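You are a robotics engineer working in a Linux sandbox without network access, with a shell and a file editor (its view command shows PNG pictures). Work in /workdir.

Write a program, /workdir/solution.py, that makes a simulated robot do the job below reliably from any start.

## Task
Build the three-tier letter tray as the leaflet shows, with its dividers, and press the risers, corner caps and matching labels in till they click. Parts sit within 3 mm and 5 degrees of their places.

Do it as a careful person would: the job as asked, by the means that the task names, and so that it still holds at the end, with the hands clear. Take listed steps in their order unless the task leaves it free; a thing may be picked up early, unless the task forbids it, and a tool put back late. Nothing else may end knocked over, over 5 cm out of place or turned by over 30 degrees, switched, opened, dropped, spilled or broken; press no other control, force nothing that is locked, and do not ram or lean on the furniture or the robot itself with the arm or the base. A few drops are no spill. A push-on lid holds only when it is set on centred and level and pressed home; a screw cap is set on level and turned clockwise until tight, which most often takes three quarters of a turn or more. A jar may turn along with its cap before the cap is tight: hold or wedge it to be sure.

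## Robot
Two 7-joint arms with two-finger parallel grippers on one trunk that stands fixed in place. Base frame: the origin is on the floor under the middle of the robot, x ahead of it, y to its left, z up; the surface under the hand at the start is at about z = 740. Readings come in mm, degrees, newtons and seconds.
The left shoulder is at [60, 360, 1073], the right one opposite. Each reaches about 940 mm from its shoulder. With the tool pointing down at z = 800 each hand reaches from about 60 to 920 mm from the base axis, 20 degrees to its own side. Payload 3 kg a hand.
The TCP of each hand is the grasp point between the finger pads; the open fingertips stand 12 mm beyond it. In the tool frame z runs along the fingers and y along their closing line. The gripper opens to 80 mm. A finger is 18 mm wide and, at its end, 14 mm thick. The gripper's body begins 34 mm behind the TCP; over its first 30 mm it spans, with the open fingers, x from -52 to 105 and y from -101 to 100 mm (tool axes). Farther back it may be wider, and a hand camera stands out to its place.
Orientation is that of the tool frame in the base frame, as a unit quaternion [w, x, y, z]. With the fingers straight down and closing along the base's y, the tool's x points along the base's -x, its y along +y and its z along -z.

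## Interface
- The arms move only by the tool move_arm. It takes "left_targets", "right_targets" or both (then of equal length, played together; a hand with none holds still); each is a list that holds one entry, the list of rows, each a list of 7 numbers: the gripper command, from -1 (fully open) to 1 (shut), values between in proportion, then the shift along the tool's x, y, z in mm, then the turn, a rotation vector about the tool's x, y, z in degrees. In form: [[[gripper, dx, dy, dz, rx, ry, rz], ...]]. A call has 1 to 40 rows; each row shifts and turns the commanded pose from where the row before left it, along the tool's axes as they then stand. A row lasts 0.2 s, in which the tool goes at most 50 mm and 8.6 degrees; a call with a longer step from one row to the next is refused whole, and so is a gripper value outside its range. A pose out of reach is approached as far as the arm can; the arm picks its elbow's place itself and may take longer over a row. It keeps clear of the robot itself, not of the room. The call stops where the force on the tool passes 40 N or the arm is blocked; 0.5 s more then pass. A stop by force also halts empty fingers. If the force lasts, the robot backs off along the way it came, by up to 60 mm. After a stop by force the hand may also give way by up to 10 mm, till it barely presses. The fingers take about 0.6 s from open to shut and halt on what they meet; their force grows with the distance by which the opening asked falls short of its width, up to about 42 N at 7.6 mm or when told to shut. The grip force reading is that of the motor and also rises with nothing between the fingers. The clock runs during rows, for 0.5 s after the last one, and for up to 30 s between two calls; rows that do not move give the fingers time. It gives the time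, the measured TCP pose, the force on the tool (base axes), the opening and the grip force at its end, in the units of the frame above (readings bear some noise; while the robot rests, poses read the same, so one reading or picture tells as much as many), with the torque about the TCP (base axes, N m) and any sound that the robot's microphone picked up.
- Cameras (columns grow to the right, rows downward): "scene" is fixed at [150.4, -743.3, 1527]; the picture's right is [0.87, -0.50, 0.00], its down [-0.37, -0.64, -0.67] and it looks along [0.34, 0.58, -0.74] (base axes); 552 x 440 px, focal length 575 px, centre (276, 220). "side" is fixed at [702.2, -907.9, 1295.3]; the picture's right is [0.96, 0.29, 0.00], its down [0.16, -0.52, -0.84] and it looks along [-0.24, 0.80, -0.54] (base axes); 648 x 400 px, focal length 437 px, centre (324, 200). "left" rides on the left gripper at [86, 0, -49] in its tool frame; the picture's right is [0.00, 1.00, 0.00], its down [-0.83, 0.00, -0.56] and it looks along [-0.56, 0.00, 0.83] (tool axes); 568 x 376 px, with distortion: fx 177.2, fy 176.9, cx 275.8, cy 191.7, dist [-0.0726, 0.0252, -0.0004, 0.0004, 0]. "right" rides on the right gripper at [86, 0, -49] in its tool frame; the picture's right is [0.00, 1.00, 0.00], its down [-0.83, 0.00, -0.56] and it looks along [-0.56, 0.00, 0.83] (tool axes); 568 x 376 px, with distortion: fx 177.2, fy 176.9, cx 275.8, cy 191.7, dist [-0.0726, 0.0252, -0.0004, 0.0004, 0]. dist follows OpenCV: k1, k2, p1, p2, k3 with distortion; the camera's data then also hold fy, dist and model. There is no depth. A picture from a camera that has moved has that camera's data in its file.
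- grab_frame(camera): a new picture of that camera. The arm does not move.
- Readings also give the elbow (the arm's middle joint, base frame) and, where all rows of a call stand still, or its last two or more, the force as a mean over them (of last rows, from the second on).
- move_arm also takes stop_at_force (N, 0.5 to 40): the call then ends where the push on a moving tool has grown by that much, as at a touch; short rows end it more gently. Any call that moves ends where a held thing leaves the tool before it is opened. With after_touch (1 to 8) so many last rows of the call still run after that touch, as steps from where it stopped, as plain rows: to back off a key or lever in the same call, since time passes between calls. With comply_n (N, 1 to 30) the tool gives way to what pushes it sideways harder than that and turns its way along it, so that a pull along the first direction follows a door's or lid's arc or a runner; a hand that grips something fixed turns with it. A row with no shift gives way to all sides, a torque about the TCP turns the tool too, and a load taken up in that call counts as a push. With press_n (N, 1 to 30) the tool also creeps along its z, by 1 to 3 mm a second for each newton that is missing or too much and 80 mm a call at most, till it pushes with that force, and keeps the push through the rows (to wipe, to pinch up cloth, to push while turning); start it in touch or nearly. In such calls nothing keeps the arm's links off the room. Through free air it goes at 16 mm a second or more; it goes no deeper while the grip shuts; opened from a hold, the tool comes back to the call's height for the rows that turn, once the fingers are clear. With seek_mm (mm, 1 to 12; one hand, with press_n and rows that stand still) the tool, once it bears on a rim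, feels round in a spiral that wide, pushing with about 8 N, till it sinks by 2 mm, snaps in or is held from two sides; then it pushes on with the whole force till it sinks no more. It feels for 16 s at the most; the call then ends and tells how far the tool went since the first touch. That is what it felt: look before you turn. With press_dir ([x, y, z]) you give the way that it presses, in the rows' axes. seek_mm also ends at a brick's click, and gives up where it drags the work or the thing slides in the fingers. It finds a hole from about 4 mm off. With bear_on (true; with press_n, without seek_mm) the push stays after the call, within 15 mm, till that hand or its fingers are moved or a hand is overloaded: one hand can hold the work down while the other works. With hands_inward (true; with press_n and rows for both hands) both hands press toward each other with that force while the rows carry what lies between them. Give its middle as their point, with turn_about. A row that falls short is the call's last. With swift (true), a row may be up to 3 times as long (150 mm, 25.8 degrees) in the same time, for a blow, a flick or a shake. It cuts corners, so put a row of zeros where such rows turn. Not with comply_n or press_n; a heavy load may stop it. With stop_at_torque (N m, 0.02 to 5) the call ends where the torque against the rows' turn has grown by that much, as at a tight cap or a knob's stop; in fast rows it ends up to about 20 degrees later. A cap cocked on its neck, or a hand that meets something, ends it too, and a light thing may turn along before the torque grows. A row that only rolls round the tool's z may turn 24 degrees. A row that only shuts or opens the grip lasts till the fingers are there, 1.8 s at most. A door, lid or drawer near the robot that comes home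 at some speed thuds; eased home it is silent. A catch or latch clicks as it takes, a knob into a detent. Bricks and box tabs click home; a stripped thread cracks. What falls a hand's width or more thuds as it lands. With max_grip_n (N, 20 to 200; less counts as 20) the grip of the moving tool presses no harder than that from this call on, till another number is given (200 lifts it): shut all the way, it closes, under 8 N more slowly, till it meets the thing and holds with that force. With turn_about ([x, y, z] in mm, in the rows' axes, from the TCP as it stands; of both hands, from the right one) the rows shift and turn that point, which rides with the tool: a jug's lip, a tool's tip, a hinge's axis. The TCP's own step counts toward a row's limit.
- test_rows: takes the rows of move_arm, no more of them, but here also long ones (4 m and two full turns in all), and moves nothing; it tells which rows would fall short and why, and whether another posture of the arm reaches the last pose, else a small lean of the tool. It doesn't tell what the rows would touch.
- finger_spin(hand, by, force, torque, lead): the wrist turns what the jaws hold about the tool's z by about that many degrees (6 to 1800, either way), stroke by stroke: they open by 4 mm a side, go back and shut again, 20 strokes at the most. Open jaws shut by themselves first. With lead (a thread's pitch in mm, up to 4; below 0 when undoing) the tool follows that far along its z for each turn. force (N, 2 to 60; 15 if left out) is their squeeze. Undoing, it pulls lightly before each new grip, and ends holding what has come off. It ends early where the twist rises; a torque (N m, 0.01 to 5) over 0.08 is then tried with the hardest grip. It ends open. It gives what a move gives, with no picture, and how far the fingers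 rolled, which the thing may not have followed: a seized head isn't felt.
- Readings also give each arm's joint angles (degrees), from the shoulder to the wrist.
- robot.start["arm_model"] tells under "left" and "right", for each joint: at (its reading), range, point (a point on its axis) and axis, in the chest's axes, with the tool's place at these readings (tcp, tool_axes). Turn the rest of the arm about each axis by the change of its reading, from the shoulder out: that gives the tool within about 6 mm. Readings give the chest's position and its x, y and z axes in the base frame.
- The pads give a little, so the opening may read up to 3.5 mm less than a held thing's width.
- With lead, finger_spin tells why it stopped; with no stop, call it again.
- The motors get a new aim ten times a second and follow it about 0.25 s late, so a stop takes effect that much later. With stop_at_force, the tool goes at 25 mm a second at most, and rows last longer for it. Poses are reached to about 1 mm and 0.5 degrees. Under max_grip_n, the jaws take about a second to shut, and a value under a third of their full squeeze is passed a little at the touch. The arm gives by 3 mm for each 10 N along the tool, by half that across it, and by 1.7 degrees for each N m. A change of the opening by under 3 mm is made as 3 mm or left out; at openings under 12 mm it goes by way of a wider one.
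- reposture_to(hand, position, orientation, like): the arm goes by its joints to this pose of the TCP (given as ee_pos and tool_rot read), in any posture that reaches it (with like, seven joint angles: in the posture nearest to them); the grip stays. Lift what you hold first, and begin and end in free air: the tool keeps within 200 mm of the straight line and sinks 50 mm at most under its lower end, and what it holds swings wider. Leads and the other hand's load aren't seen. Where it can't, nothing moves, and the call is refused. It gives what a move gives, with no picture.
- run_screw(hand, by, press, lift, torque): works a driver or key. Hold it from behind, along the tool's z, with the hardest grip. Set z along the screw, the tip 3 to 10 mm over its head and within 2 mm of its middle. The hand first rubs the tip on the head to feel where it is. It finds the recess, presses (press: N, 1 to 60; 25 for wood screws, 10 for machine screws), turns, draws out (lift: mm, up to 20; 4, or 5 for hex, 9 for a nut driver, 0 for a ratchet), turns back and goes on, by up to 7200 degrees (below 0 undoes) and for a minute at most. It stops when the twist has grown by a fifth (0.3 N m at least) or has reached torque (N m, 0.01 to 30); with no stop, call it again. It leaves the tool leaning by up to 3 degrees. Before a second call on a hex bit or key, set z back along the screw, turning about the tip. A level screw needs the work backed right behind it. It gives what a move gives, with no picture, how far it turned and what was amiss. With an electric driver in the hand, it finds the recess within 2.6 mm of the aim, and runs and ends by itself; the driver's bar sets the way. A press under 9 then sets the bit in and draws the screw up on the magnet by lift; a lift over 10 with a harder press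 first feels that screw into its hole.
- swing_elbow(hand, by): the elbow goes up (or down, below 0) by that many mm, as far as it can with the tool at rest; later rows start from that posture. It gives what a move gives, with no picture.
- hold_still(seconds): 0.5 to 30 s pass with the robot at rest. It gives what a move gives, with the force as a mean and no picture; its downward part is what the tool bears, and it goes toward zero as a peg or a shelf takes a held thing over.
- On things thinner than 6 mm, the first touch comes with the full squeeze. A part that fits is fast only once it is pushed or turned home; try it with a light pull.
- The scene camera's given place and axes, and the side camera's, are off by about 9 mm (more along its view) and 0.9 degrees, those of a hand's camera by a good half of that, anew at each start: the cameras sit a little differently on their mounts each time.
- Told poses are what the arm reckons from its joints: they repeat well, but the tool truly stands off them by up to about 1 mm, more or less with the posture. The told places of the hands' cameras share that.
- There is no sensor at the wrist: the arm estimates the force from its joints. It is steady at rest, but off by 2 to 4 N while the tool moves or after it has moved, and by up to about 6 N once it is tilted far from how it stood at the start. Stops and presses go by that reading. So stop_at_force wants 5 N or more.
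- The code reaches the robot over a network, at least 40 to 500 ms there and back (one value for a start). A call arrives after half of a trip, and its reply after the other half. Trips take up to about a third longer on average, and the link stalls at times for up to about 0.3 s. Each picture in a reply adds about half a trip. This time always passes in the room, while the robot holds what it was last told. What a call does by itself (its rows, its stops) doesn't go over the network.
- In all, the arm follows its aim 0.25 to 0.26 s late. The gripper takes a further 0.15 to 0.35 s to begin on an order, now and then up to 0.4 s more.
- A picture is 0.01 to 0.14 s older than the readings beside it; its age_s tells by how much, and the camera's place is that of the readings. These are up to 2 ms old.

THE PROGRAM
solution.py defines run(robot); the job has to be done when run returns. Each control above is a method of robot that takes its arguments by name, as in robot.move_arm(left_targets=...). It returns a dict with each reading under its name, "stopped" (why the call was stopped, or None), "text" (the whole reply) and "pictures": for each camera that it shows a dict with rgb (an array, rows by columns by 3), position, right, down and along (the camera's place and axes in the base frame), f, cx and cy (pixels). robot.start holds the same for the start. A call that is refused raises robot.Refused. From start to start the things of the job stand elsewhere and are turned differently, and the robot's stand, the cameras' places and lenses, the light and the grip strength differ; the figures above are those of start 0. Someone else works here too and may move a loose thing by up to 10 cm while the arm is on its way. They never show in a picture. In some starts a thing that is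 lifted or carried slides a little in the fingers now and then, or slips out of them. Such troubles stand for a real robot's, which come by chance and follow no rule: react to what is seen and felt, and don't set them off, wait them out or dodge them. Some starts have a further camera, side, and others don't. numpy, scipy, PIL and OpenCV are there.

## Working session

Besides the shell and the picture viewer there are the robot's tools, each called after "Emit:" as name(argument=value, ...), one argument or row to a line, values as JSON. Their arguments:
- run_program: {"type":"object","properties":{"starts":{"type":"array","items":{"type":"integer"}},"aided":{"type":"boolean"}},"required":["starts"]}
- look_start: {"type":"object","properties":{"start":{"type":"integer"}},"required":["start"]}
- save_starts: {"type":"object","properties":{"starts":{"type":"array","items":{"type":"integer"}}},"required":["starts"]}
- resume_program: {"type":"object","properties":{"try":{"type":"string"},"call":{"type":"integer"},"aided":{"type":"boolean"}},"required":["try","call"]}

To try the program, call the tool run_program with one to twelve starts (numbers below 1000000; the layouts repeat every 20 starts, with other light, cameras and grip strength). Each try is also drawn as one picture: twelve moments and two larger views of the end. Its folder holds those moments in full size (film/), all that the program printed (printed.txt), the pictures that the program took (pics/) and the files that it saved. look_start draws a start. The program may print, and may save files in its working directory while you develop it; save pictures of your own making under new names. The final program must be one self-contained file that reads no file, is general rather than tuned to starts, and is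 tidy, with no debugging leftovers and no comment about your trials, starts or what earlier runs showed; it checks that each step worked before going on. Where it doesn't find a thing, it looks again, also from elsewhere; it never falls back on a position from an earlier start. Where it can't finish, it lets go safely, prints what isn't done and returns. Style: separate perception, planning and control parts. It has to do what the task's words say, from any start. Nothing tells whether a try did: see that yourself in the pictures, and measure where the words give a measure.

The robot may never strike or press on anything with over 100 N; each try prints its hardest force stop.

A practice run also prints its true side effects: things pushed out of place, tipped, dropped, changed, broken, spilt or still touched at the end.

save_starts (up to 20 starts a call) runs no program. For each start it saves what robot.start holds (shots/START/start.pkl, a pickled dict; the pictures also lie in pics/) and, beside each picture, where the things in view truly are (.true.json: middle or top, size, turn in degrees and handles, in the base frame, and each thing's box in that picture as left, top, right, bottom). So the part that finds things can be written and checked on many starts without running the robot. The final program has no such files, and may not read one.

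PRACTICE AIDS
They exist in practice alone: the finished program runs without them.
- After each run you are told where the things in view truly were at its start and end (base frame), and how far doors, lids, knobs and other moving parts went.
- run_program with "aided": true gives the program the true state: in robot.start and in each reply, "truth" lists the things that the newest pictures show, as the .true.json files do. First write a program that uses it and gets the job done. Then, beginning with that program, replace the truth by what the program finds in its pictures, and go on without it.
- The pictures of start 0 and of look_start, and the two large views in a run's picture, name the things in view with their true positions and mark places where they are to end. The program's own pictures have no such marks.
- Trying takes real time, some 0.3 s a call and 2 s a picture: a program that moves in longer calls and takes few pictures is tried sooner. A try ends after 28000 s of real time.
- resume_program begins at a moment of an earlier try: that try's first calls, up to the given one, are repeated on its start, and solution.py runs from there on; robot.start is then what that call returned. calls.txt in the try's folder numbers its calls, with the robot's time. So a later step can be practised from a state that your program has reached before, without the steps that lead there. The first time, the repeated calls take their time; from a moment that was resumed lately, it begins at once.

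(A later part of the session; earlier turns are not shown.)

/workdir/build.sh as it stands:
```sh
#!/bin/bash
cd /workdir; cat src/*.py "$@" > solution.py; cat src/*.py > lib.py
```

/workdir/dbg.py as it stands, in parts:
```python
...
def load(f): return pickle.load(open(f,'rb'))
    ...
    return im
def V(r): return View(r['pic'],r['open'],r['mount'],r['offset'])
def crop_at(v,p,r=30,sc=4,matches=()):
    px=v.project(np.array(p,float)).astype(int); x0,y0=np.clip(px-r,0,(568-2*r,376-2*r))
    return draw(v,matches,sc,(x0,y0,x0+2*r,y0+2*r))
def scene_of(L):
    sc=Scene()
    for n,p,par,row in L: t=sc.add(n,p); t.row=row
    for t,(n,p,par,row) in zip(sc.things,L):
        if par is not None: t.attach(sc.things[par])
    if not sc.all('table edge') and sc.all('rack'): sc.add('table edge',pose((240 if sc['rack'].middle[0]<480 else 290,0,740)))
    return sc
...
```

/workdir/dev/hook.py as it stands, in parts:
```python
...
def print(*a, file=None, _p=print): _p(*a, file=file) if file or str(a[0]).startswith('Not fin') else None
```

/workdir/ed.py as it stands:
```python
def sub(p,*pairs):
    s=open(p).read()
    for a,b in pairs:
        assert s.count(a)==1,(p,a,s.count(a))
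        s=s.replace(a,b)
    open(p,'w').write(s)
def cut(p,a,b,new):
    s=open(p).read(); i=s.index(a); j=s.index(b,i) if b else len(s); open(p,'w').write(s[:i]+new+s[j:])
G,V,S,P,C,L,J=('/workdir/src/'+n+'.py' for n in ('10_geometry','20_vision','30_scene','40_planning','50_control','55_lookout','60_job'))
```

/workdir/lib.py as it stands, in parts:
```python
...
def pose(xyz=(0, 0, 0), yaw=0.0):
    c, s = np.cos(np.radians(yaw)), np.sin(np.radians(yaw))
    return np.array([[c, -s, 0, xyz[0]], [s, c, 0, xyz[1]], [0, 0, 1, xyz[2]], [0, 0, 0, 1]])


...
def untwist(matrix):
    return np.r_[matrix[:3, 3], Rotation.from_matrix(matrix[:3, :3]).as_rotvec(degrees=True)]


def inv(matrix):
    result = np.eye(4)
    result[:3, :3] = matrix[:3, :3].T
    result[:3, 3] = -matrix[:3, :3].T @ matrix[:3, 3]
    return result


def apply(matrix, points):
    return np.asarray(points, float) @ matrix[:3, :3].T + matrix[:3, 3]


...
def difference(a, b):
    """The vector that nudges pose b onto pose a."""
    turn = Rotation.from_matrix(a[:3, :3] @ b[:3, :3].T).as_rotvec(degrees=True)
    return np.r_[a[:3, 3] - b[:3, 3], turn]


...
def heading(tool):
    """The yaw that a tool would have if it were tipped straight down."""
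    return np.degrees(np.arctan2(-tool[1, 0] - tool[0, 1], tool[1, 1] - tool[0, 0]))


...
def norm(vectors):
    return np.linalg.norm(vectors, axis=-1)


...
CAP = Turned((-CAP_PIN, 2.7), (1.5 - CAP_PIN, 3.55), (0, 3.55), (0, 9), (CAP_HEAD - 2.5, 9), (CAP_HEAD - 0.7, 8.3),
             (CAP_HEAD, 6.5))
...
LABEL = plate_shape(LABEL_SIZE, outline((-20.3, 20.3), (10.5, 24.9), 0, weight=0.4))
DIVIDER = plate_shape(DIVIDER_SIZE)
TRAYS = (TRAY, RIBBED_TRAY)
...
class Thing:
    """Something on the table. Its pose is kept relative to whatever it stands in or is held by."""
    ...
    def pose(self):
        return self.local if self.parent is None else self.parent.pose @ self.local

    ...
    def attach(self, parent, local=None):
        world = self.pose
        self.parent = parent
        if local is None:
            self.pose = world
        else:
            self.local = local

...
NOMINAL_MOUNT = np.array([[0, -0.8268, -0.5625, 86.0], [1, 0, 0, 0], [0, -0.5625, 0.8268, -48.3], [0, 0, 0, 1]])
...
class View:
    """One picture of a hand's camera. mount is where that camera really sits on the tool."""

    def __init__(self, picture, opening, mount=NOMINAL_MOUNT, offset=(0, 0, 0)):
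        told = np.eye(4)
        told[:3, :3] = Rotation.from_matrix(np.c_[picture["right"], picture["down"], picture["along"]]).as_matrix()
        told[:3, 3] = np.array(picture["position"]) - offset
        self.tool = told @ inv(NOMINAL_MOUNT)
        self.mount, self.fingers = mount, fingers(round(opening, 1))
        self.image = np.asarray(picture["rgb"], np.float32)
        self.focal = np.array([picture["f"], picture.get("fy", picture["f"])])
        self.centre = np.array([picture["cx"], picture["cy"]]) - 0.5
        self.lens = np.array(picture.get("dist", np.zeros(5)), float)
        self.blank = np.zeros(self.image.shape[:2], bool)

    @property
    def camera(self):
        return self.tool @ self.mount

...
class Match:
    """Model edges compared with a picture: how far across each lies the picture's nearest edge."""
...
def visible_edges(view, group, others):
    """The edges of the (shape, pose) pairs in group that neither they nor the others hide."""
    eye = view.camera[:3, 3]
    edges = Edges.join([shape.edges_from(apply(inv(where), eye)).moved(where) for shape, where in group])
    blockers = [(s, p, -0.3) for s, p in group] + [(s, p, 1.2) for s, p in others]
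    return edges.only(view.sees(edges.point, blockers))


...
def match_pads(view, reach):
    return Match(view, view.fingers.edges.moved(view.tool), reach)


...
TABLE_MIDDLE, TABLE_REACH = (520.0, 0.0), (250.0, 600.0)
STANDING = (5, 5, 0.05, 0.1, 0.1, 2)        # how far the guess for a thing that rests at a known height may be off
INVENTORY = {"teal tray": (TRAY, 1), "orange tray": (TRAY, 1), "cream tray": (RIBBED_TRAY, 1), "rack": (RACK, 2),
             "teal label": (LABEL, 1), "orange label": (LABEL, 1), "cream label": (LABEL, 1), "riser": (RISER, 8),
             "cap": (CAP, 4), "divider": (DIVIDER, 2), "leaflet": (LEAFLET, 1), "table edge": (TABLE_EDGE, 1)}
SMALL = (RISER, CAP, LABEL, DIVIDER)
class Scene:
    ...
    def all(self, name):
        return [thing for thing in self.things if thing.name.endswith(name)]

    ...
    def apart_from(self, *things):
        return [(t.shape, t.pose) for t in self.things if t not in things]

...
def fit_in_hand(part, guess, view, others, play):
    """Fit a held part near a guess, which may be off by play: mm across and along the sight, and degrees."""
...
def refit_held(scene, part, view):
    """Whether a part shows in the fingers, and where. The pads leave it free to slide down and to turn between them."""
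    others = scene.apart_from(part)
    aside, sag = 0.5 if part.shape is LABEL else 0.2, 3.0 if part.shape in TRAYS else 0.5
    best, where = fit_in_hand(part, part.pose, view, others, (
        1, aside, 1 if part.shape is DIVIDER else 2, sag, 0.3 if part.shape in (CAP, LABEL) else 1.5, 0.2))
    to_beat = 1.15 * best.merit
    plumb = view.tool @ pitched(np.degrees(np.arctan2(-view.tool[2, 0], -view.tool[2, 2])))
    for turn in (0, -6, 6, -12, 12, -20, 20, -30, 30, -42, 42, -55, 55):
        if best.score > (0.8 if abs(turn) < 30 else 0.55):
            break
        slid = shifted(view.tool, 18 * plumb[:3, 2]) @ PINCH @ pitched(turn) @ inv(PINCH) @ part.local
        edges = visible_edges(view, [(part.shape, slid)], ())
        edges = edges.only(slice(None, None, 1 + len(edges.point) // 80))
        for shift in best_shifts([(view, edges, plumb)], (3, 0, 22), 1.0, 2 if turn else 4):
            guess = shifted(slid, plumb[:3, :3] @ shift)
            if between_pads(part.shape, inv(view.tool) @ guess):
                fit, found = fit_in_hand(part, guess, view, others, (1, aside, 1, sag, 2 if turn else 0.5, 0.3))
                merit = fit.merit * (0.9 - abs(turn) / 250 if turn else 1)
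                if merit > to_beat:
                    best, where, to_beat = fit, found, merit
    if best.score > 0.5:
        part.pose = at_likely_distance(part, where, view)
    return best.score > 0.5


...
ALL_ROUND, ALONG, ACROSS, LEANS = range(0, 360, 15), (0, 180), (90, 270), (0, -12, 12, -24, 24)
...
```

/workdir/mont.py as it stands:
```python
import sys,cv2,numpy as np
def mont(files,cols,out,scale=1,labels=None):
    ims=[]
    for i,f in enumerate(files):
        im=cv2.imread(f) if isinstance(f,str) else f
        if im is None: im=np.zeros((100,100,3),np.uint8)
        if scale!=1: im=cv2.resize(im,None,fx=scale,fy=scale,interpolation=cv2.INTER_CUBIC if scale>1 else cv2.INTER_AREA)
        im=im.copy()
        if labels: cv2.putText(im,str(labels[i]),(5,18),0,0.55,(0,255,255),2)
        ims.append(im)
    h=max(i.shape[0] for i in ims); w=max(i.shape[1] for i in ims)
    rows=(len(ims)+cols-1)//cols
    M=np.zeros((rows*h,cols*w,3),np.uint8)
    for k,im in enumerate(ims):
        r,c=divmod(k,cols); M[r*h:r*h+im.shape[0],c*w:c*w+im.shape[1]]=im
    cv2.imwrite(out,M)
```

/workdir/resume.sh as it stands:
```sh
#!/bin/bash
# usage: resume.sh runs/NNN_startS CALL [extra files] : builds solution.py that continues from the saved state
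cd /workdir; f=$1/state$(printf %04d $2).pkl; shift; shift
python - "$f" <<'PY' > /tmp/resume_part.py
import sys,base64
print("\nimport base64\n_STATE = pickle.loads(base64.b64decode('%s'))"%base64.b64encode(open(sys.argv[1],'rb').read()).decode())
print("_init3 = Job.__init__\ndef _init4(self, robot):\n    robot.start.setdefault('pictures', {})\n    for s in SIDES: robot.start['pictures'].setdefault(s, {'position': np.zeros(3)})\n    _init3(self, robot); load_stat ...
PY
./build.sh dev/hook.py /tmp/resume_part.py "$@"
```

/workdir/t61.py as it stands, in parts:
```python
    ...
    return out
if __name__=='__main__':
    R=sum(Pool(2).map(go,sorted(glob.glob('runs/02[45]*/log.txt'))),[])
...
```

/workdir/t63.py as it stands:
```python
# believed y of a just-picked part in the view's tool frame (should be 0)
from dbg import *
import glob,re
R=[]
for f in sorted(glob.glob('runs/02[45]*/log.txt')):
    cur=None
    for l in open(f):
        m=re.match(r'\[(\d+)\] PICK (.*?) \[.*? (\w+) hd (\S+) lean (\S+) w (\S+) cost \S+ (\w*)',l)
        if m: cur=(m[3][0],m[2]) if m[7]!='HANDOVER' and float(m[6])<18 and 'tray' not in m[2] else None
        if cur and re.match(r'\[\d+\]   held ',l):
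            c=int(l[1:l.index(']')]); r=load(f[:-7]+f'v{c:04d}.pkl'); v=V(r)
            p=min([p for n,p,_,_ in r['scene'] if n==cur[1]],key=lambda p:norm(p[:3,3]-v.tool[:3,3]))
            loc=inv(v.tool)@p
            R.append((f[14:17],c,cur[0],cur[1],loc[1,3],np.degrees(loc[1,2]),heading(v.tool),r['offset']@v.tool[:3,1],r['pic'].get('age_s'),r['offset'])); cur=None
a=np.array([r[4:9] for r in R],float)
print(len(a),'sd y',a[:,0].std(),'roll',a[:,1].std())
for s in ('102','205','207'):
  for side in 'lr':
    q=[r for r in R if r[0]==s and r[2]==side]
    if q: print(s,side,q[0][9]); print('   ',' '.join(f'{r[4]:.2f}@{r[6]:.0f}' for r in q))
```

Emit:
run_program(
  starts=[205,102],
  aided=true,
)

```text
start 205: the program ran to its end; ended at 78 s after 58 calls; force stops 0; side effects: none; picture: runs/026_start205/film.png
truly, at the start (base frame, mm): teal letter tray middle [490.0, 20.0, 756.0], turned -90.0 degrees; orange letter tray middle [478.0, 436.0, 755.0], turned 33.0 degrees; cream letter tray middle [410.0, -366.0, 755.0], turned -74.0 degrees; tray divider middle [534.0, 208.0, 765.0], turned -2.0 degrees; tray divider middle [528.0, -187.0, 765.0], turned 0.0 degrees; aluminium riser middle [330.0, 161.0, 777.0], turned -92.0 degrees; aluminium riser middle [325.0, -133.0, 777.0], turned -90.0 degrees; aluminium riser middle [380.0, 159.0, 777.0], turned -92.0 degrees; aluminium riser middle [375.0, -133.0, 777.0], turned -90.0 degrees; teal label tab middle [328.0, 215.0, 760.0], turned -2.0 degrees; aluminium riser middle [429.0, 158.0, 777.0], turned -92.0 degrees; aluminium riser middle [425.0, -133.0, 777.0], turned -90.0 degrees; aluminium riser middle [479.0, 156.0, 777.0], turned -92.0 degrees; aluminium riser middle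 [475.0, -133.0, 777.0], turned -90.0 degrees; orange label tab middle [322.0, -187.0, 760.0], turned 0.0 degrees; corner cap middle [440.0, 257.0, 749.0], turned -40.0 degrees
truly, at the end (base frame, mm): teal letter tray middle [490.0, 20.0, 756.0], turned -90.0 degrees; orange letter tray middle [478.0, 436.0, 755.0], turned 33.0 degrees; cream letter tray middle [410.0, -366.0, 755.0], turned -74.0 degrees; tray divider middle [534.0, 208.0, 765.0], turned -2.0 degrees; tray divider middle [528.0, -187.0, 765.0], turned 0.0 degrees; aluminium riser middle [330.0, 161.0, 777.0], turned -92.0 degrees; aluminium riser middle [325.0, -133.0, 777.0], turned -90.0 degrees; aluminium riser middle [380.0, 159.0, 777.0], turned -92.0 degrees; aluminium riser middle [375.0, -133.0, 777.0], turned -90.0 degrees; teal label tab middle [328.0, 215.0, 760.0], turned -2.0 degrees; aluminium riser middle [429.0, 158.0, 777.0], turned -92.0 degrees; aluminium riser middle [425.0, -133.0, 777.0], turned -90.0 degrees; aluminium riser middle [479.0, 156.0, 777.0], turned -92.0 degrees; aluminium riser middle [475.0, -133.0, 777.0], turned -90.0 degrees; orange label tab middle [322.0, -187.0, 760.0], turned 0.0 degrees; corner cap middle [440.0, 257.0, 749.0], turned -40.0 degrees

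start 102: the program ran to its end; ended at 82 s after 58 calls; force stops 0; side effects: none; picture: runs/026_start102/film.png
truly, at the start (base frame, mm): teal letter tray middle [490.0, 70.0, 756.0], turned -90.0 degrees; orange letter tray middle [507.0, 461.0, 755.0], turned -162.0 degrees; cream letter tray middle [503.0, -370.0, 755.0], turned 7.0 degrees; tray divider middle [534.0, 269.0, 765.0], turned -4.0 degrees; tray divider middle [528.0, -137.0, 765.0], turned 0.0 degrees; aluminium riser middle [327.0, 229.0, 777.0], turned -94.0 degrees; aluminium riser middle [325.0, -83.0, 777.0], turned -90.0 degrees; aluminium riser middle [377.0, 225.0, 777.0], turned -94.0 degrees; aluminium riser middle [375.0, -83.0, 777.0], turned -90.0 degrees; teal label tab middle [328.0, 283.0, 760.0], turned -4.0 degrees; aluminium riser middle [427.0, 222.0, 777.0], turned -94.0 degrees; aluminium riser middle [425.0, -83.0, 777.0], turned -90.0 degrees; aluminium riser middle [477.0, 218.0, 777.0], turned -94.0 degrees; aluminium riser middle [475.0, -83.0, 777.0], turned -90.0 degrees; orange label tab middle [322.0, -137.0, 760.0], turned 0.0 degrees; corner cap middle [527.0, 215.0, 756.0], turned -94.0 degrees
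truly, at the end (base frame, mm): teal letter tray middle [490.0, 70.0, 756.0], turned -90.0 degrees; orange letter tray middle [507.0, 461.0, 755.0], turned -162.0 degrees; cream letter tray middle [503.0, -370.0, 755.0], turned 7.0 degrees; tray divider middle [534.0, 269.0, 765.0], turned -4.0 degrees; tray divider middle [528.0, -137.0, 765.0], turned 0.0 degrees; aluminium riser middle [327.0, 229.0, 777.0], turned -94.0 degrees; aluminium riser middle [325.0, -83.0, 777.0], turned -90.0 degrees; aluminium riser middle [377.0, 225.0, 777.0], turned -94.0 degrees; aluminium riser middle [375.0, -83.0, 777.0], turned -90.0 degrees; teal label tab middle [328.0, 283.0, 760.0], turned -4.0 degrees; aluminium riser middle [427.0, 222.0, 777.0], turned -94.0 degrees; aluminium riser middle [425.0, -83.0, 777.0], turned -90.0 degrees; aluminium riser middle [477.0, 218.0, 777.0], turned -94.0 degrees; aluminium riser middle [475.0, -83.0, 777.0], turned -90.0 degrees; orange label tab middle [322.0, -137.0, 760.0], turned 0.0 degrees; corner cap middle [527.0, 215.0, 756.0], turned -94.0 degrees
```

```bash
cd /workdir && cat > t64.py <<'E'
from dbg import *
for s in (205,102):
    for side,kind,a,c,b,c2 in load(f'runs/026_start{s}/offs.pkl'):
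        o=(c-a@NOMINAL_MOUNT)[:3,3]; o2=(c2-b@NOMINAL_MOUNT)[:3,3]
        print(s,side[0],kind[0],'hd %4d'%heading(a),'base',o,'tool',o@a[:3,:3],'rot',untwist(inv(a)@c@inv(NOMINAL_MOUNT))[3:],'| later',(o2-o),'moved',(b-a)[:3,3])
E
python t64.py
```

```text
205 l s hd    0 base [0.1 0.7 0. ] tool [-0.1  0.7  0. ] rot [-0.06  0.09 -0.03] | later [ 0.1 -0.2  0.2] moved [0. 0. 0.]
205 r s hd    0 base [ 2.   1.  -2.9] tool [-2.   1.   2.9] rot [-0.03  0.07 -0.05] | later [-0.1 -0.2  0. ] moved [0. 0. 0.]
205 l m hd    0 base [-0.21  0.88 -0.33] tool [0.21 0.88 0.33] rot [-0.01  0.03 -0.09] | later [ 0.1  -0.12  0.07] moved [0.2 0.4 0.1]
205 l m hd  -89 base [-0.36  1.01 -0.46] tool [ 1.   -0.36  0.47] rot [ 0.04  0.05 -0.07] | later [ 0.04 -0.1  -0.  ] moved [0.1 0.3 0. ]
205 l m hd -160 base [-0.42  0.97  0.1 ] tool [-0.07 -1.06 -0.1 ] rot [ 0.09  0.02 -0.09] | later [ 0.15 -0.04 -0.17] moved [0. 0. 0.]
205 l m hd  -89 base [-0.16  0.53 -0.07] tool [ 0.48 -0.16  0.24] rot [0.02 0.09 0.01] | later [ 0.1  0.1 -0.1] moved [-0.1  0.   0.2]
205 l m hd   59 base [-0.36  0.86 -0.05] tool [-0.56  0.74  0.05] rot [-0.02 -0.    0.05] | later [-0.03  0.06 -0.1 ] moved [ 0.1 -0.2  0. ]
205 l m hd    0 base [-0.63  0.65 -0.12] tool [ 0.63  0.65 -0.1 ] rot [-0.09  0.09 -0.01] | later [-0.    0.09  0.1 ] moved [ 0.   0.  -0.1]
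205 r m hd    0 base [ 1.91  0.94 -3.04] tool [-1.92  0.94  3.04] rot [-0.02 -0.02  0.06] | later [ 0.2  -0.17  0.07] moved [ 0.  -0.2  0.1]
205 r m hd   90 base [ 0.24  2.84 -2.76] tool [-2.83 -0.23  2.77] rot [-0.02 -0.1  -0.02] | later [-0.1 -0.1 -0.1] moved [0.  0.  0.3]
205 r m hd  160 base [-1.76  1.46 -2.79] tool [-2.15 -0.79  2.78] rot [ 0.07 -0.05 -0.03] | later [ 0.06 -0.04 -0.1 ] moved [0.  0.1 0.1]
205 r m hd   90 base [-0.11  2.18 -3.19] tool [-3.12  0.1   2.28] rot [ 0.05  0.03 -0.11] | later [ 0.08  0.01 -0.17] moved [ 0.  -0.3  0.1]
205 r m hd  -60 base [ 0.79 -0.86 -2.7 ] tool [-1.13  0.28  2.7 ] rot [-0.06  0.15 -0.06] | later [ 0.03 -0.03 -0.1 ] moved [0. 0. 0.]
205 r m hd    0 base [ 2.74  1.19 -2.2 ] tool [-1.8   1.2   3.02] rot [-0.07  0.    0.01] | later [-0.1 -0.1  0. ] moved [ 0.   0.1 -0.1]
102 l s hd    0 base [ 2.2  0.2 -1.7] tool [-2.2  0.2  1.7] rot [-0.05  0.04 -0.06] | later [ 0.  -0.2 -0.2] moved [0. 0. 0.]
102 r s hd    0 base [ 1.    0.57 -0.1 ] tool [-1.    0.57  0.1 ] rot [-0.03  0.05  0.01] | later [-0.1 -0.2  0. ] moved [0. 0. 0.]
102 l m hd    0 base [ 1.99  0.48 -1.86] tool [-1.98  0.5   1.86] rot [ 0.    0.04 -0.15] | later [0.1  0.18 0.07] moved [0.1 0.2 0.1]
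102 l m hd  -89 base [ 0.85 -0.33 -1.92] tool [-0.34  0.86  1.92] rot [ 0.05  0.04 -0.17] | later [ 0.16 -0.2   0.1 ] moved [0.  0.3 0. ]
102 l m hd -160 base [-0.55  0.1  -1.7 ] tool [-0.48 -0.28  1.7 ] rot [ 0.07 -0.   -0.11] | later [ 0.16 -0.06 -0.1 ] moved [0.  0.  0.1]
102 l m hd  -90 base [ 0.91 -0.23 -2.23] tool [-0.98  0.92  2.01] rot [0.04 0.04 0.02] | later [-0.12  0.1  -0.1 ] moved [-0.1 -0.1  0.2]
102 l m hd   60 base [ 1.16  1.42 -1.97] tool [-1.81 -0.3   1.97] rot [-0.07 -0.01  0.02] | later [ 0.16 -0.13  0.09] moved [0.1 0.  0. ]
102 l m hd    0 base [ 2.14  0.36 -1.21] tool [-1.6   0.36  1.87] rot [-0.11  0.08  0.01] | later [-0.1   0.07 -0.1 ] moved [0. 0. 0.]
102 r m hd    0 base [ 1.11  0.75 -0.14] tool [-1.11  0.75  0.14] rot [-0.15  0.05  0.01] | later [-0.2  -0.27  0.  ] moved [ 0.2  0.1 -0.1]
102 r m hd   89 base [ 0.94  0.4  -0.1 ] tool [-0.4  -0.94  0.1 ] rot [-0.02 -0.09 -0.11] | later [0.   0.44 0.14] moved [ 0.  -0.4  0.1]
102 r m hd  160 base [0.58 0.27 0.01] tool [ 0.46 -0.44 -0.01] rot [ 0.09 -0.05  0.03] | later [ 0.07  0.29 -0.  ] moved [ 0.  -0.1  0.1]
102 r m hd   89 base [ 1.02  0.56 -0.25] tool [-0.61 -1.02  0.04] rot [ 0.02 -0.02 -0.12] | later [-0.22  0.1  -0.2 ] moved [0.  0.  0.3]
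102 r m hd  -60 base [ 1.02  0.38 -0.17] tool [-0.17  1.08  0.18] rot [ 0.03  0.02 -0.16] | later [0.1  0.02 0.  ] moved [0.  0.1 0. ]
102 r m hd    0 base [ 0.61  0.77 -0.  ] tool [-0.58  0.77  0.21] rot [-0.08  0.08  0.03] | later [ 0.1  -0.19  0.  ] moved [-0.1  0.1  0. ]
```

```bash
cd /workdir
cat > t65.py <<'E'
from dbg import *
A=[];C=[];D=[]
for s in (205,102):
    for side,kind,a,c,b,c2 in load(f'runs/026_start{s}/offs.pkl'):
        if kind=='move': A.append(difference(b,a)); C.append(difference(c2,c)); D.append(untwist(inv(a)@c@inv(NOMINAL_MOUNT))[3:])
print(np.std(A,0),np.std(C,0),np.mean(D,0),np.std(D,0)); print(c[:3].tolist())
E
python t65.py; grep -n "camera_offset\|View(" src/*.py dev/*.py resume.sh | grep -v "dev/lib\|dev/s1\|dev/e" | cut -c1-170
```

```text
[0.08 0.18 0.11 0.06 0.05 0.12] [0.09 0.13 0.08 0.02 0.01 0.06] [-0.01  0.02 -0.04] [0.06 0.06 0.07]
[[-0.0039, 0.5868, 0.8097, 354.1], [1.0, 0.0017, 0.0036, -400.2], [0.0007, 0.8097, -0.5868, 1015.4]]
src/50_control.py:16:        self.camera_offset = start["pictures"][side]["position"] - (self.tool @ NOMINAL_MOUNT)[:3, 3]
src/50_control.py:95:        return View(picture, self.opening, self.mount, self.camera_offset)
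dev/hook.py:25:        pickle.dump(dict(pic=rep['pictures'][arm.side], open=arm.opening, mount=arm.mount, offset=arm.camera_offset, side=arm.side, call=CALLS[0], scene=du
dev/hook.py:83:              arms={s: (a.mount, a.camera_offset, a.asked_opening) for s, a in job.body.arms.items()}, call=CALLS[0])
dev/hook.py:92:    for s, a in job.body.arms.items(): a.mount, a.camera_offset, a.asked_opening = st['arms'][s]
```

```bash
cd /workdir && cp -r src src_v5 && python - <<'E'
from ed import *
sub(V,('''    """One picture of a hand's camera. mount is where that camera really sits on the tool."""

    def __init__(self, picture, opening, mount=NOMINAL_MOUNT, offset=(0, 0, 0)):
        told = np.eye(4)
        told[:3, :3] = Rotation.from_matrix(np.c_[picture["right"], picture["down"], picture["along"]]).as_matrix()
        told[:3, 3] = np.array(picture["position"]) - offset
        self.tool = told @ inv(NOMINAL_MOUNT)
''','''    """One picture of a hand's camera, taken with the TCP at position. mount is where the camera really sits on the tool."""

    def __init__(self, picture, position, opening, mount=NOMINAL_MOUNT):
        axes = np.c_[picture["right"], picture["down"], picture["along"]]
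        self.tool = pose(position)
        self.tool[:3, :3] = Rotation.from_matrix(axes @ NOMINAL_MOUNT[:3, :3].T).as_matrix()
'''))
sub(C,('''        self.camera_offset = start["pictures"][side]["position"] - (self.tool @ NOMINAL_MOUNT)[:3, 3]
''',''),('View(picture, self.opening, self.mount, self.camera_offset)','View(picture, self.tool[:3, 3], self.opening, self.mount)'))
sub('dev/hook.py',('offset=arm.camera_offset','tool=arm.tool'),('(a.mount, a.camera_offset, a.asked_opening) for','(a.mount, 0, a.asked_opening) for'),('a.mount, a.camera_offset, a.asked_opening = st','a.mount, _, a.asked_opening = st'))
sub('dbg.py',("def V(r): return View(r['pic'],r['open'],r['mount'],r['offset'])","""def V(r):
    if 'tool' in r: return View(r['pic'],r['tool'][:3,3],r['open'],r['mount'])
    v=View(r['pic'],(0,0,0),r['open'],r['mount']); o=np.array(r['offset']); al=NOMINAL_MOUNT[:3,2]*(-o[2]/0.8268)
    v.tool[:3,3]=np.array(r['pic']['position'])-(o-al*(-1,1,-1))-v.tool[:3,:3]@(NOMINAL_MOUNT[:3,3]+al); return v"""))
E
./build.sh && python t63.py
```

```text
315 sd y 0.339911623473997 roll 0.07462482983606383
102 l [ 2.2  0.2 -1.7]
    0.17@-90 0.15@-120 -0.31@-30 0.22@-165 -0.14@-30 0.28@-166 0.11@-90 -0.11@-16 -0.16@-31 0.33@-91
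102 r [ 1.    0.57 -0.1 ]
    0.01@28 0.17@104 -0.05@164 -0.06@-166 -0.31@149 -0.15@89
205 l [0.1 0.7 0. ]
    0.31@-165 -0.36@-33 0.29@-92 0.39@-167 0.20@178
205 r [ 2.   1.  -2.9]
    -0.20@177 0.21@28 -0.25@88 -0.43@58 -0.14@87
207 l [-0.6  -0.84 -0.33]
    -0.65@-121 0.09@-90 0.14@179 -0.54@-90 -0.45@-75 0.19@-30 -0.18@-90 -0.39@-90 -0.62@-90 -0.56@-90 -0.58@-90 -0.52@-89
207 r [-0.8  -0.83 -0.1 ]
    -0.10@163 -0.17@89 -0.36@180 -0.40@165 0.12@90 0.12@30 -0.32@90 -0.05@90
```

```bash
cd /workdir && cat > t66.py <<'E'
# free fit of y/roll/yaw of a just-picked part, from its mechanical pose
from dbg import *
import glob,re
from multiprocessing import Pool
def go(f):
    cur=None; R=[]
    for l in open(f):
        m=re.match(r'\[(\d+)\] PICK (.*?) \[.*? (\w+) hd (\S+) lean (\S+) w (\S+) cost \S+ (\w*)',l)
        if m: cur=(m[3][0],m[2]) if m[7]!='HANDOVER' and float(m[6])<18 and 'tray' not in m[2] else None
        if cur and re.match(r'\[\d+\]   held ',l):
            c=int(l[1:l.index(']')]); r=load(f[:-7]+f'v{c:04d}.pkl'); v=V(r); sc=scene_of(r['scene'])
            part=min(sc.all(cur[1]),key=lambda t:norm(t.middle-v.tool[:3,3]))
            loc=inv(v.tool)@part.pose; loc[1,3]=0
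            part.attach(Thing('a',None,v.tool),loc)
            fit,w=fit_in_hand(part,part.pose,v,sc.apart_from(part),(1,1,1,1,1,1))
            d=difference(inv(v.tool)@w,loc); mid=apply(inv(v.tool)@w,(0,0,0))[1]
            R.append((f[14:17],cur[0],cur[1],d[1],d[3],d[5],fit.score)); cur=None
    return R
if __name__=='__main__':
    R=sum(Pool(2).map(go,sorted(glob.glob('runs/02[45]*/log.txt'))),[])
    for k in ('riser','cap','teal label','orange label','cream label','divider'):
        a=np.array([r[3:] for r in R if r[2]==k]); print(k,len(a),'mean',a.mean(0),'sd',a.std(0),'max',np.abs(a).max(0))
    by={}
    for r in R:
        if r[2]=='riser': by.setdefault(r[:2],[]).append(r[3:5])
    print('within',np.vstack([np.array(b)-np.mean(b,0) for b in by.values() if len(b)>2]).std(0),'between',np.array([np.mean(b,0) for b in by.values() if len(b)>2]).std(0))
E
OMP_NUM_THREADS=1 python t66.py
```

```text
riser 161 mean [-0.01  0.01  0.    0.77] sd [0.17 0.32 0.01 0.14] max [0.66 0.9  0.11 0.94]
cap 76 mean [-0.01  0.06 -0.02  0.84] sd [0.23 0.41 0.09 0.1 ] max [0.99 2.21 0.46 1.  ]
teal label 10 mean [ 0.09 -0.29  0.13  0.77] sd [0.4  0.72 0.9  0.1 ] max [0.69 1.2  2.53 0.94]
orange label 7 mean [ 0.01  0.2  -0.21  0.84] sd [0.47 0.58 1.05 0.08] max [0.96 1.06 1.88 0.93]
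cream label 28 mean [-0.1   0.04  0.08  0.83] sd [0.54 0.95 0.56 0.1 ] max [1.3  1.95 1.15 0.95]
divider 33 mean [0.02 0.02 0.   0.87] sd [0.28 0.51 0.13 0.06] max [0.74 1.22 0.32 0.98]
within [0.14 0.27] between [0.08 0.16]
```

```bash
cd /workdir && python - <<'E'
from ed import *
sub(S,('''    aside, sag = 0.5 if part.shape is LABEL else 0.2, 3.0 if part.shape in TRAYS else 0.5
    best, where = fit_in_hand(part, part.pose, view, others, (
        1, aside, 1 if part.shape is DIVIDER else 2, sag, 0.3 if part.shape in (CAP, LABEL) else 1.5, 0.2))
''','''    aside, sag = (0.2, 3.0) if part.shape in TRAYS else (FIXED, FIXED)
    best, where = fit_in_hand(part, part.pose, view, others, (
        1, aside, 1 if part.shape is DIVIDER else 2, sag, 0.3 if part.shape in (CAP, LABEL) else 1.5, aside))
'''),('(1, aside, 1, sag, 2 if turn else 0.5, 0.3))','(1, aside, 1, sag, 2 if turn else 0.5, aside))'),
('''STANDING = (5,''','''FIXED = 0.02                                # how far the guess is off for what cannot be otherwise
STANDING = (5,'''))
E
./build.sh; cat > t67.py <<'E'
# refit_held on first looks, from the mechanical pose
from dbg import *
import glob,re
from multiprocessing import Pool
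import lib
def go(f):
    cur=None; R=[]
    for l in open(f):
        m=re.match(r'\[(\d+)\] PICK (.*?) \[.*? (\w+) hd (\S+) lean (\S+) w (\S+) cost \S+ (\w*)',l)
        if m: cur=(m[3][0],m[2]) if m[7]!='HANDOVER' and 'tray' not in m[2] else None
        if cur and re.match(r'\[\d+\]   held ',l):
            c=int(l[1:l.index(']')]); r=load(f[:-7]+f'v{c:04d}.pkl'); v=V(r); sc=scene_of(r['scene'])
            part=min(sc.all(cur[1]),key=lambda t:norm(t.middle-v.tool[:3,3]))
            loc=inv(v.tool)@part.pose; loc[1,3]=0
            part.attach(Thing('a',None,v.tool),loc)
            ok=refit_held(sc,part,v); fit,_=fit_in_hand(part,part.pose,v,sc.apart_from(part),[.02]*6)
            R.append((f[14:17],c,cur[1],*difference(part.local,loc),fit.score,ok)); cur=None
    return R
if __name__=='__main__':
    R=sum(Pool(2).map(go,sorted(glob.glob('runs/02[45]*/log.txt'))),[])
    for k in ('riser','cap','teal label','orange label','cream label','divider'):
        a=np.array([r[3:10] for r in R if r[2]==k]); print(k,len(a),'mean',a.mean(0),'sd',a.std(0),'min score',a[:,6].min().round(2))
    for r in R:
        if abs(r[3])>1.3 or abs(r[5])>2 or abs(r[7])>2 or r[9]<0.58: print(r[:3],np.array(r[3:10]),r[10])
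E
OMP_NUM_THREADS=1 python t67.py
```

```text
riser 161 mean [-0.02  0.01  0.35  0.    0.28  0.    0.75] sd [0.45 0.02 3.73 0.   0.74 0.   0.12] min score 0.16
cap 76 mean [-0.02  0.01 -0.07 -0.    0.07 -0.    0.61] sd [0.3  0.06 0.41 0.   0.67 0.   0.17] min score 0.21
teal label 22 mean [-1.47  0.   -0.61 -0.   -3.83  0.    0.7 ] sd [ 5.03  0.04  3.61  0.   12.68  0.    0.17] min score 0.25
orange label 18 mean [ 0.06  0.    0.4   0.   -0.01  0.    0.73] sd [0.22 0.03 0.97 0.   0.24 0.01 0.12] min score 0.53
cream label 32 mean [ 0.12 -0.02  0.18 -0.    0.09 -0.    0.74] sd [0.22 0.03 0.46 0.   0.16 0.01 0.13] min score 0.28
divider 33 mean [-0.5   0.    0.64  0.   -0.27  0.    0.84] sd [0.94 0.02 1.14 0.02 0.69 0.03 0.07] min score 0.72
('102', 89, 'teal label') [ -6.99  -0.12  -4.61   0.   -15.74  -0.     0.75] True
('102', 128, 'teal label') [ 0.11  0.02  0.12 -0.    0.06  0.    0.54] True
('102', 586, 'cap') [-0.09  0.05 -0.15 -0.    0.1  -0.    0.52] True
('102', 699, 'divider') [-1.38 -0.02  1.92  0.   -0.3  -0.01  0.79] True
('103', 413, 'cream label') [0.   0.   0.   0.   0.   0.   0.28] False
('103', 437, 'cap') [-0.05 -0.07 -0.08 -0.    0.07  0.    0.39] True
('103', 461, 'cap') [-0.07  0.17 -0.12  0.    0.09 -0.    0.49] True
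('105', 180, 'riser') [ 1.37  0.01 24.22 -0.01  0.5  -0.    0.52] True
('105', 279, 'orange label') [ 0.06  0.    3.79  0.   -0.22 -0.    0.63] True
('105', 513, 'cap') [ 0.12 -0.05  0.14  0.    0.14 -0.    0.47] True
('108', 137, 'teal label') [-22.19  -0.03 -15.11   0.   -57.21  -0.     0.38] True
('108', 445, 'riser') [ 2.89 -0.05 16.7   0.01  5.82  0.    0.42] True
('108', 500, 'riser') [ 0.55  0.04 -0.92 -0.    2.25  0.    0.51] True
('108', 611, 'cap') [-0.03  0.06 -0.08  0.    0.12 -0.    0.56] True
('108', 635, 'cap') [ 0.01 -0.02 -0.01  0.    0.11 -0.    0.43] True
('108', 694, 'cap') [-0.45  0.09 -0.73 -0.   -0.05 -0.    0.49] True
('110', 91, 'teal label') [ -7.39   0.09   6.15   0.   -17.56  -0.     0.25] True
('110', 203, 'riser') [ 0.02  0.01 -0.26 -0.    0.4   0.    0.58] True
('110', 314, 'riser') [-0.22 -0.   -0.47 -0.01  0.1   0.    0.51] True
('110', 439, 'riser') [0.   0.   0.   0.   0.   0.   0.16] False
('110', 469, 'riser') [-0.5  -0.02 -0.53 -0.   -0.51  0.    0.54] True
('110', 587, 'cap') [ 0.16 -0.07  0.26 -0.   -0.02 -0.    0.53] True
('110', 616, 'cap') [ 0.24 -0.08  0.32 -0.    0.14  0.    0.41] True
('110', 668, 'divider') [ 0.21 -0.01  2.74 -0.    0.3  -0.04  0.72] True
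('111', 289, 'riser') [ 0.96  0.05  1.12  0.    0.74 -0.    0.37] True
('111', 441, 'riser') [ 0.44  0.03  0.51 -0.    0.33  0.    0.5 ] True
('111', 496, 'riser') [ 0.23  0.07  1.81  0.    0.47 -0.    0.34] True
('111', 635, 'cap') [ 0.31 -0.04  0.41  0.    0.06  0.    0.55] True
('111', 691, 'cap') [-0.31 -0.1  -0.39  0.    0.   -0.    0.3 ] True
('111', 719, 'cap') [ 0.46 -0.06  0.13  0.    1.15 -0.    0.49] True
('111', 772, 'divider') [ 1.67  0.02  0.17 -0.02  0.2  -0.02  0.82] True
('113', 77, 'teal label') [ 2.42 -0.06 -2.14  0.01  5.58 -0.    0.44] True
('113', 265, 'riser') [ 1.97  0.08 30.74  0.    1.29 -0.    0.59] True
('113', 375, 'orange label') [ 0.19 -0.    2.07  0.01  0.24 -0.    0.91] True
('113', 607, 'cap') [-0.06  0.04 -0.13  0.    0.13  0.    0.45] True
('113', 634, 'cap') [-0.56 -0.01  0.75  0.   -5.58 -0.    0.75] True
('113', 660, 'cap') [ 0.8  -0.1   0.96 -0.    0.16  0.    0.47] True
('114', 336, 'riser') [ 1.06  0.07 -0.48  0.01  2.82 -0.    0.5 ] True
('116', 91, 'riser') [-0.05 -0.01 -0.39 -0.    0.52  0.    0.55] True
('116', 228, 'orange label') [ 0.06 -0.    0.11  0.   -0.05 -0.    0.56] True
('116', 484, 'cap') [-0.08  0.02 -0.14 -0.    0.1   0.    0.52] True
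('117', 466, 'cap') [-0.67 -0.03 -1.07 -0.    0.03 -0.    0.31] True
('118', 419, 'cream label') [ 0.42 -0.01  0.72  0.   -0.39 -0.    0.39] True
('118', 543, 'cap') [ 0.15 -0.    0.18  0.    0.12  0.    0.49] True
('118', 673, 'divider') [-2.51  0.02  1.37 -0.02 -1.8   0.01  0.79] True
('119', 260, 'orange label') [ 0.24 -0.01  0.35  0.    0.   -0.    0.53] True
('119', 428, 'cream label') [ 0.32 -0.01  0.35  0.    0.2  -0.    0.56] True
('119', 533, 'cap') [-0.12 -0.02 -0.2   0.    0.07 -0.    0.54] True
('200', 880, 'cap') [-0.15  0.05 -0.28  0.    0.2   0.    0.21] True
('200', 909, 'cap') [-0.41  0.05 -0.67  0.    0.24 -0.    0.28] True
('200', 1657, 'cap') [0.15 0.04 0.17 0.   0.18 0.   0.26] True
('200', 1767, 'cap') [ 0.01  0.05 -0.04  0.    0.21 -0.    0.23] True
('200', 1873, 'cap') [-0.01  0.05 -0.06  0.    0.14 -0.    0.28] True
('200', 1902, 'divider') [-1.57 -0.    1.65 -0.   -0.64 -0.01  0.84] True
('205', 313, 'orange label') [-0.08 -0.03 -0.21  0.    0.2  -0.01  0.55] True
('206', 336, 'riser') [ 0.36  0.03  9.69 -0.   -0.06  0.    0.7 ] True
('206', 891, 'divider') [-1.37 -0.    1.17  0.01 -0.29  0.02  0.82] True
('207', 146, 'riser') [ 0.84 -0.01 17.89  0.01  0.21 -0.    0.71] True
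('207', 362, 'riser') [ 1.12 -0.   -0.68 -0.    3.24  0.    0.59] True
('207', 1319, 'divider') [ 1.46 -0.07 -1.75 -0.    1.11 -0.12  0.83] True
('207', 1350, 'divider') [-1.41 -0.04  2.06  0.03 -0.92 -0.02  0.79] True
('209', 328, 'riser') [ 0.76  0.02 -0.15 -0.01  2.15  0.    0.69] True
('209', 703, 'divider') [-3.    0.05  3.55 -0.01 -2.09  0.04  0.73] True
('212', 223, 'riser') [-0.31  0.   -0.94  0.    0.5  -0.    0.51] True
('212', 395, 'cap') [-0.21 -0.   -0.38  0.    0.2   0.    0.37] True
('212', 423, 'cap') [ 0.08 -0.1   0.07 -0.    0.14  0.    0.49] True
('212', 1561, 'cap') [-0.05 -0.14 -0.18 -0.    0.33  0.    0.41] True
('215', 648, 'cap') [-0.17 -0.01 -0.28 -0.    0.15  0.    0.52] True
```

```bash
cd /workdir && grep -h "^\[413\]" runs/024_start103/log.txt | cut -c1-150;  grep -h "^\[439\]" runs/024_start110/log.txt | cut -c1-150; cat > t68.py <<'E'
# zoomed crops of a held part at its mechanical pose
from dbg import *
import sys,glob
ims=[]
for a in sys.argv[1:]:
    s,c=a.split(':'); r=load(glob.glob(f'runs/0*_start{s}/v{int(c):04d}.pkl')[-1]); v=V(r); sc=scene_of(r['scene'])
    part=min([t for t in sc.things if t.shape in SMALL],key=lambda t:norm(t.middle-v.tool[:3,3]))
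    loc=inv(v.tool)@part.pose; loc[1,3]=0; w=v.tool@loc
    m=Match(v,visible_edges(v,[(part.shape,w)],()),1.5); m2=match_pads(v,1.5)
    c=part.middle
    ims.append(np.vstack([crop_at(v,c,50,4),crop_at(v,c,50,4,[m,m2])]))
cv2.imwrite('v/a.png',np.hstack(ims))
E
python t68.py 103:413 110:439 118:419 200:880
```

```text
[413]   held cream label [ 0.49 -0.04  0.62  0.14  0.13  1.04] 0.58 83 0.58 True
[413]   refit cream tray [-1.02 -0.36  0.    0.    0.    0.06] 0.84 342
[439]   held riser [ 0.43 -0.53 11.57  0.63  0.01  0.3 ] 0.18 31 0.55 True
[439]   refit orange tray [-0.25  0.21  0.    0.    0.   -0.17] 0.63 148
```

View /workdir/v/a.png

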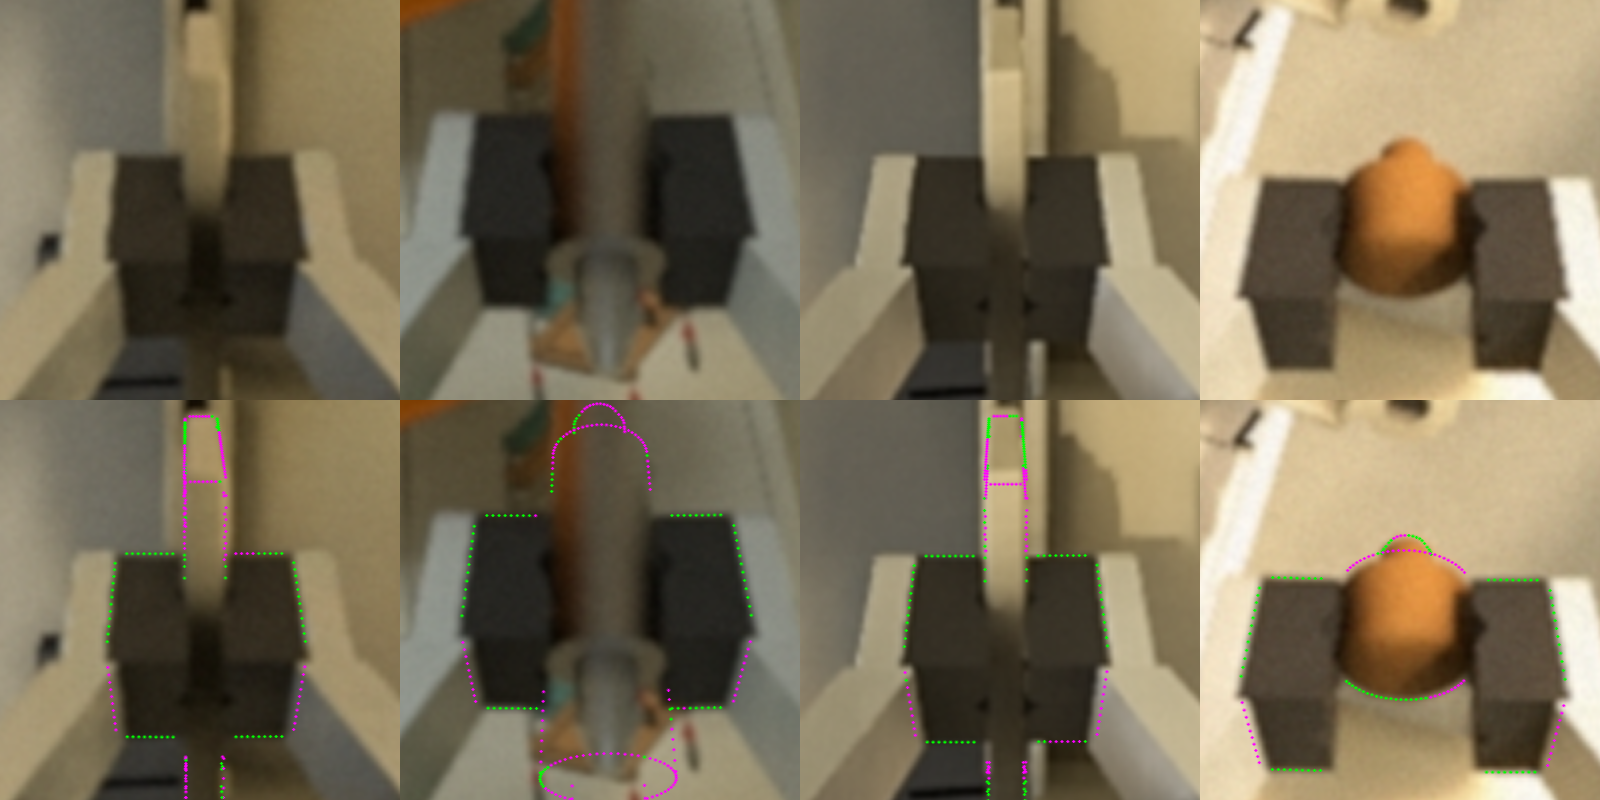

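```bash
cd /workdir && python lg.py runs/025_start209 | cut -c1-260 | head -24; grep -n "fallen riser" runs/02[345]*/log.txt | wc -l
```

```text
== runs/025_start209
[47] cap r l24 w17  SETDOWN !![56]DROP_cap_[_399._-315._830.]
[80] riser l l0 w13  t0.3 p*-0.9 OK
[113] riser r l0 w13  t1.2 p*-0.2 OK
[142] teal label l l0 w4  t8.1 p:1.5 p*0.2 OK
[174] riser l l0 w13  !![183]DROP_riser_[396._59._838.] F0.59@420,78,754
[208] riser l l13 w13 HAND t0.3 p:0.0 p:0.0 p:-0.3 OK
[260] riser l l0 w13  t0.7 p*-0.6 OK
[288] orange tray l l0 w3  t0.3 p:0.0 OK
[316] riser r l0 w13  t6.4 p:0.8 p*-0.4 OK
[349] riser r l0 w13  t0.9 p*-0.1 OK
[378] orange label r l0 w4  t7.3 p*0.3 OK
[403] riser r l12 w13  t1.2 p*-0.2 OK
[432] riser r l0 w13  t1.1 p*-0.2 OK
[461] cream tray r l0 w3  t0.8 p:0.5 OK
[490] cap r l0 w6 HAND t1.4 p*0.4 OK
[532] cap r l12 w17  !![542]DROP_cap_[_525._-182._857.]
[567] cap r l0 w6 HAND t1.1 p*-0.3 OK
[609] cream label l l0 w47  t6.7 p:0.5 p*-0.6 OK
[640] cap l l12 w17  t0.4 p*-0.6 OK
[669] cap l l24 w17  t0.7 p*-0.3 OK
[693] divider r l0 w2  t21.0 p:3.1 p:-1.0 OK
[724] divider l l0 w2  t-0.4 p:-0.5 OK
90
```

```bash
cd /workdir && cat t49.py | head -40; cat t47.py | head -50; cat sh.py
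```

```text
from dbg import *
import sys
R={r['id']:r for r in load('t48.pkl')}; ims=[]
for k in sys.argv[1:]:
    r=R[k]; row=[]
    for f in r['fs']:
        x=load(f); v=V(x); sc=scene_of(x['scene']); shape=INVENTORY[r['name']][0]
        sc.things=[t for t in sc.things if not(t.shape is shape and t.parent is None and norm(t.middle-r['m'])<50)]
        m=match_group(blind_to_known(sc,[v])[0],[(shape,r['w'])],sc.apart_from(),2); im=crop_at(v,r['m'],48,3,[m])[:,:]; row.append(cv2.resize(im,(250,250)))
    im=np.hstack(row).copy(); cv2.putText(im,f"{k} {r['merit']:.2f}",(3,14),0,0.5,(255,255,255)); ims.append(im)
while len(ims)%3: ims.append(ims[0]*0)
cv2.imwrite('v/a.png',np.vstack([np.hstack(ims[k:k+3]) for k in range(0,len(ims),3)]))
from dbg import *
import time,sys,lib
eps=load('eps.pkl')
def one(e):
    if e['name']=='cap': return ''
    rs=[load(f) for f in e['over']]; sc=scene_of(rs[-1]['scene']); views=[V(r) for r in rs]
    part=Thing(e['name'],INVENTORY[e['name']][0],pose(e['at']))
    T=[t for t in e['truth'] if e['name'].split()[0] in t['name']]
    M={}; old=lib.fit_freely
    def ff(*a): r=old(*a); M[id(r[1])]=r[0]; return r
    lib.fit_freely=ff
    t0=time.time(); P=likely_places(sc,part,views); lib.fit_freely=old
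    mids=[apply(p,part.shape.middle) for p in P]
    rank=[next((i for i,m in enumerate(mids) if norm(m-t['centre'])<20),None) for t in T]
    return f"{e['run'][14:]}:{e['call']} {e['name']} rank {rank} {[round(float(M[id(p)]),2) for p in P[:2]]} {mids[0].round().astype(int).tolist()} {time.time()-t0:.0f}s"
if __name__=='__main__':
    from multiprocessing import Pool
    cv2.setNumThreads(1)
    for s in Pool(2).imap(one,[e for e in eps if len(sys.argv)<2 or str(e['call']) in sys.argv]):
        if s: print(s,flush=True)
# sh.py [-r radius] [-s scale] run/start:call[:name or x,y,z] ... -> v/a.png, the believed scene drawn on the left
from dbg import *
import sys,glob
a=sys.argv[1:]; R,SC,COLS=60,3,2
while a[0].startswith('-'):
    k,x=a[:2]; a=a[2:]
    if k=='-r': R=int(x)
    if k=='-s': SC=int(x)
    if k=='-c': COLS=int(x)
ims=[]
for spec in a:
    d,c,*w=spec.split(':'); d='runs/'+d.replace('/','_start')
    f=min(glob.glob(d+'/v*.pkl'),key=lambda f:abs(int(f[-8:-4])-int(c))); r=load(f); sc=scene_of(r['scene']); v=V(r)
    if w and w[0][0].isdigit(): p=np.array(eval(w[0]),float)
    elif w and w[0]!='all': p=min(sc.all(w[0].replace('_',' ')),key=lambda t:norm(t.middle-v.tool[:3,3])).middle
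    else: p=v.tool[:3,3]
    ms=[match_group(v,[(t.shape,t.pose)],sc.apart_from(t),2) for t in sc.things]
    if w and w[0]=='all': ims.append(draw(v,ms,SC))
    else: ims.append(np.hstack([crop_at(v,p,R,SC,ms),crop_at(v,p,R,SC)]))
while len(ims)%COLS and len(ims)>1: ims.append(ims[0]*0)
cv2.imwrite('v/a.png',np.vstack([np.hstack(ims[k:k+COLS]) for k in range(0,len(ims),COLS)]))
```

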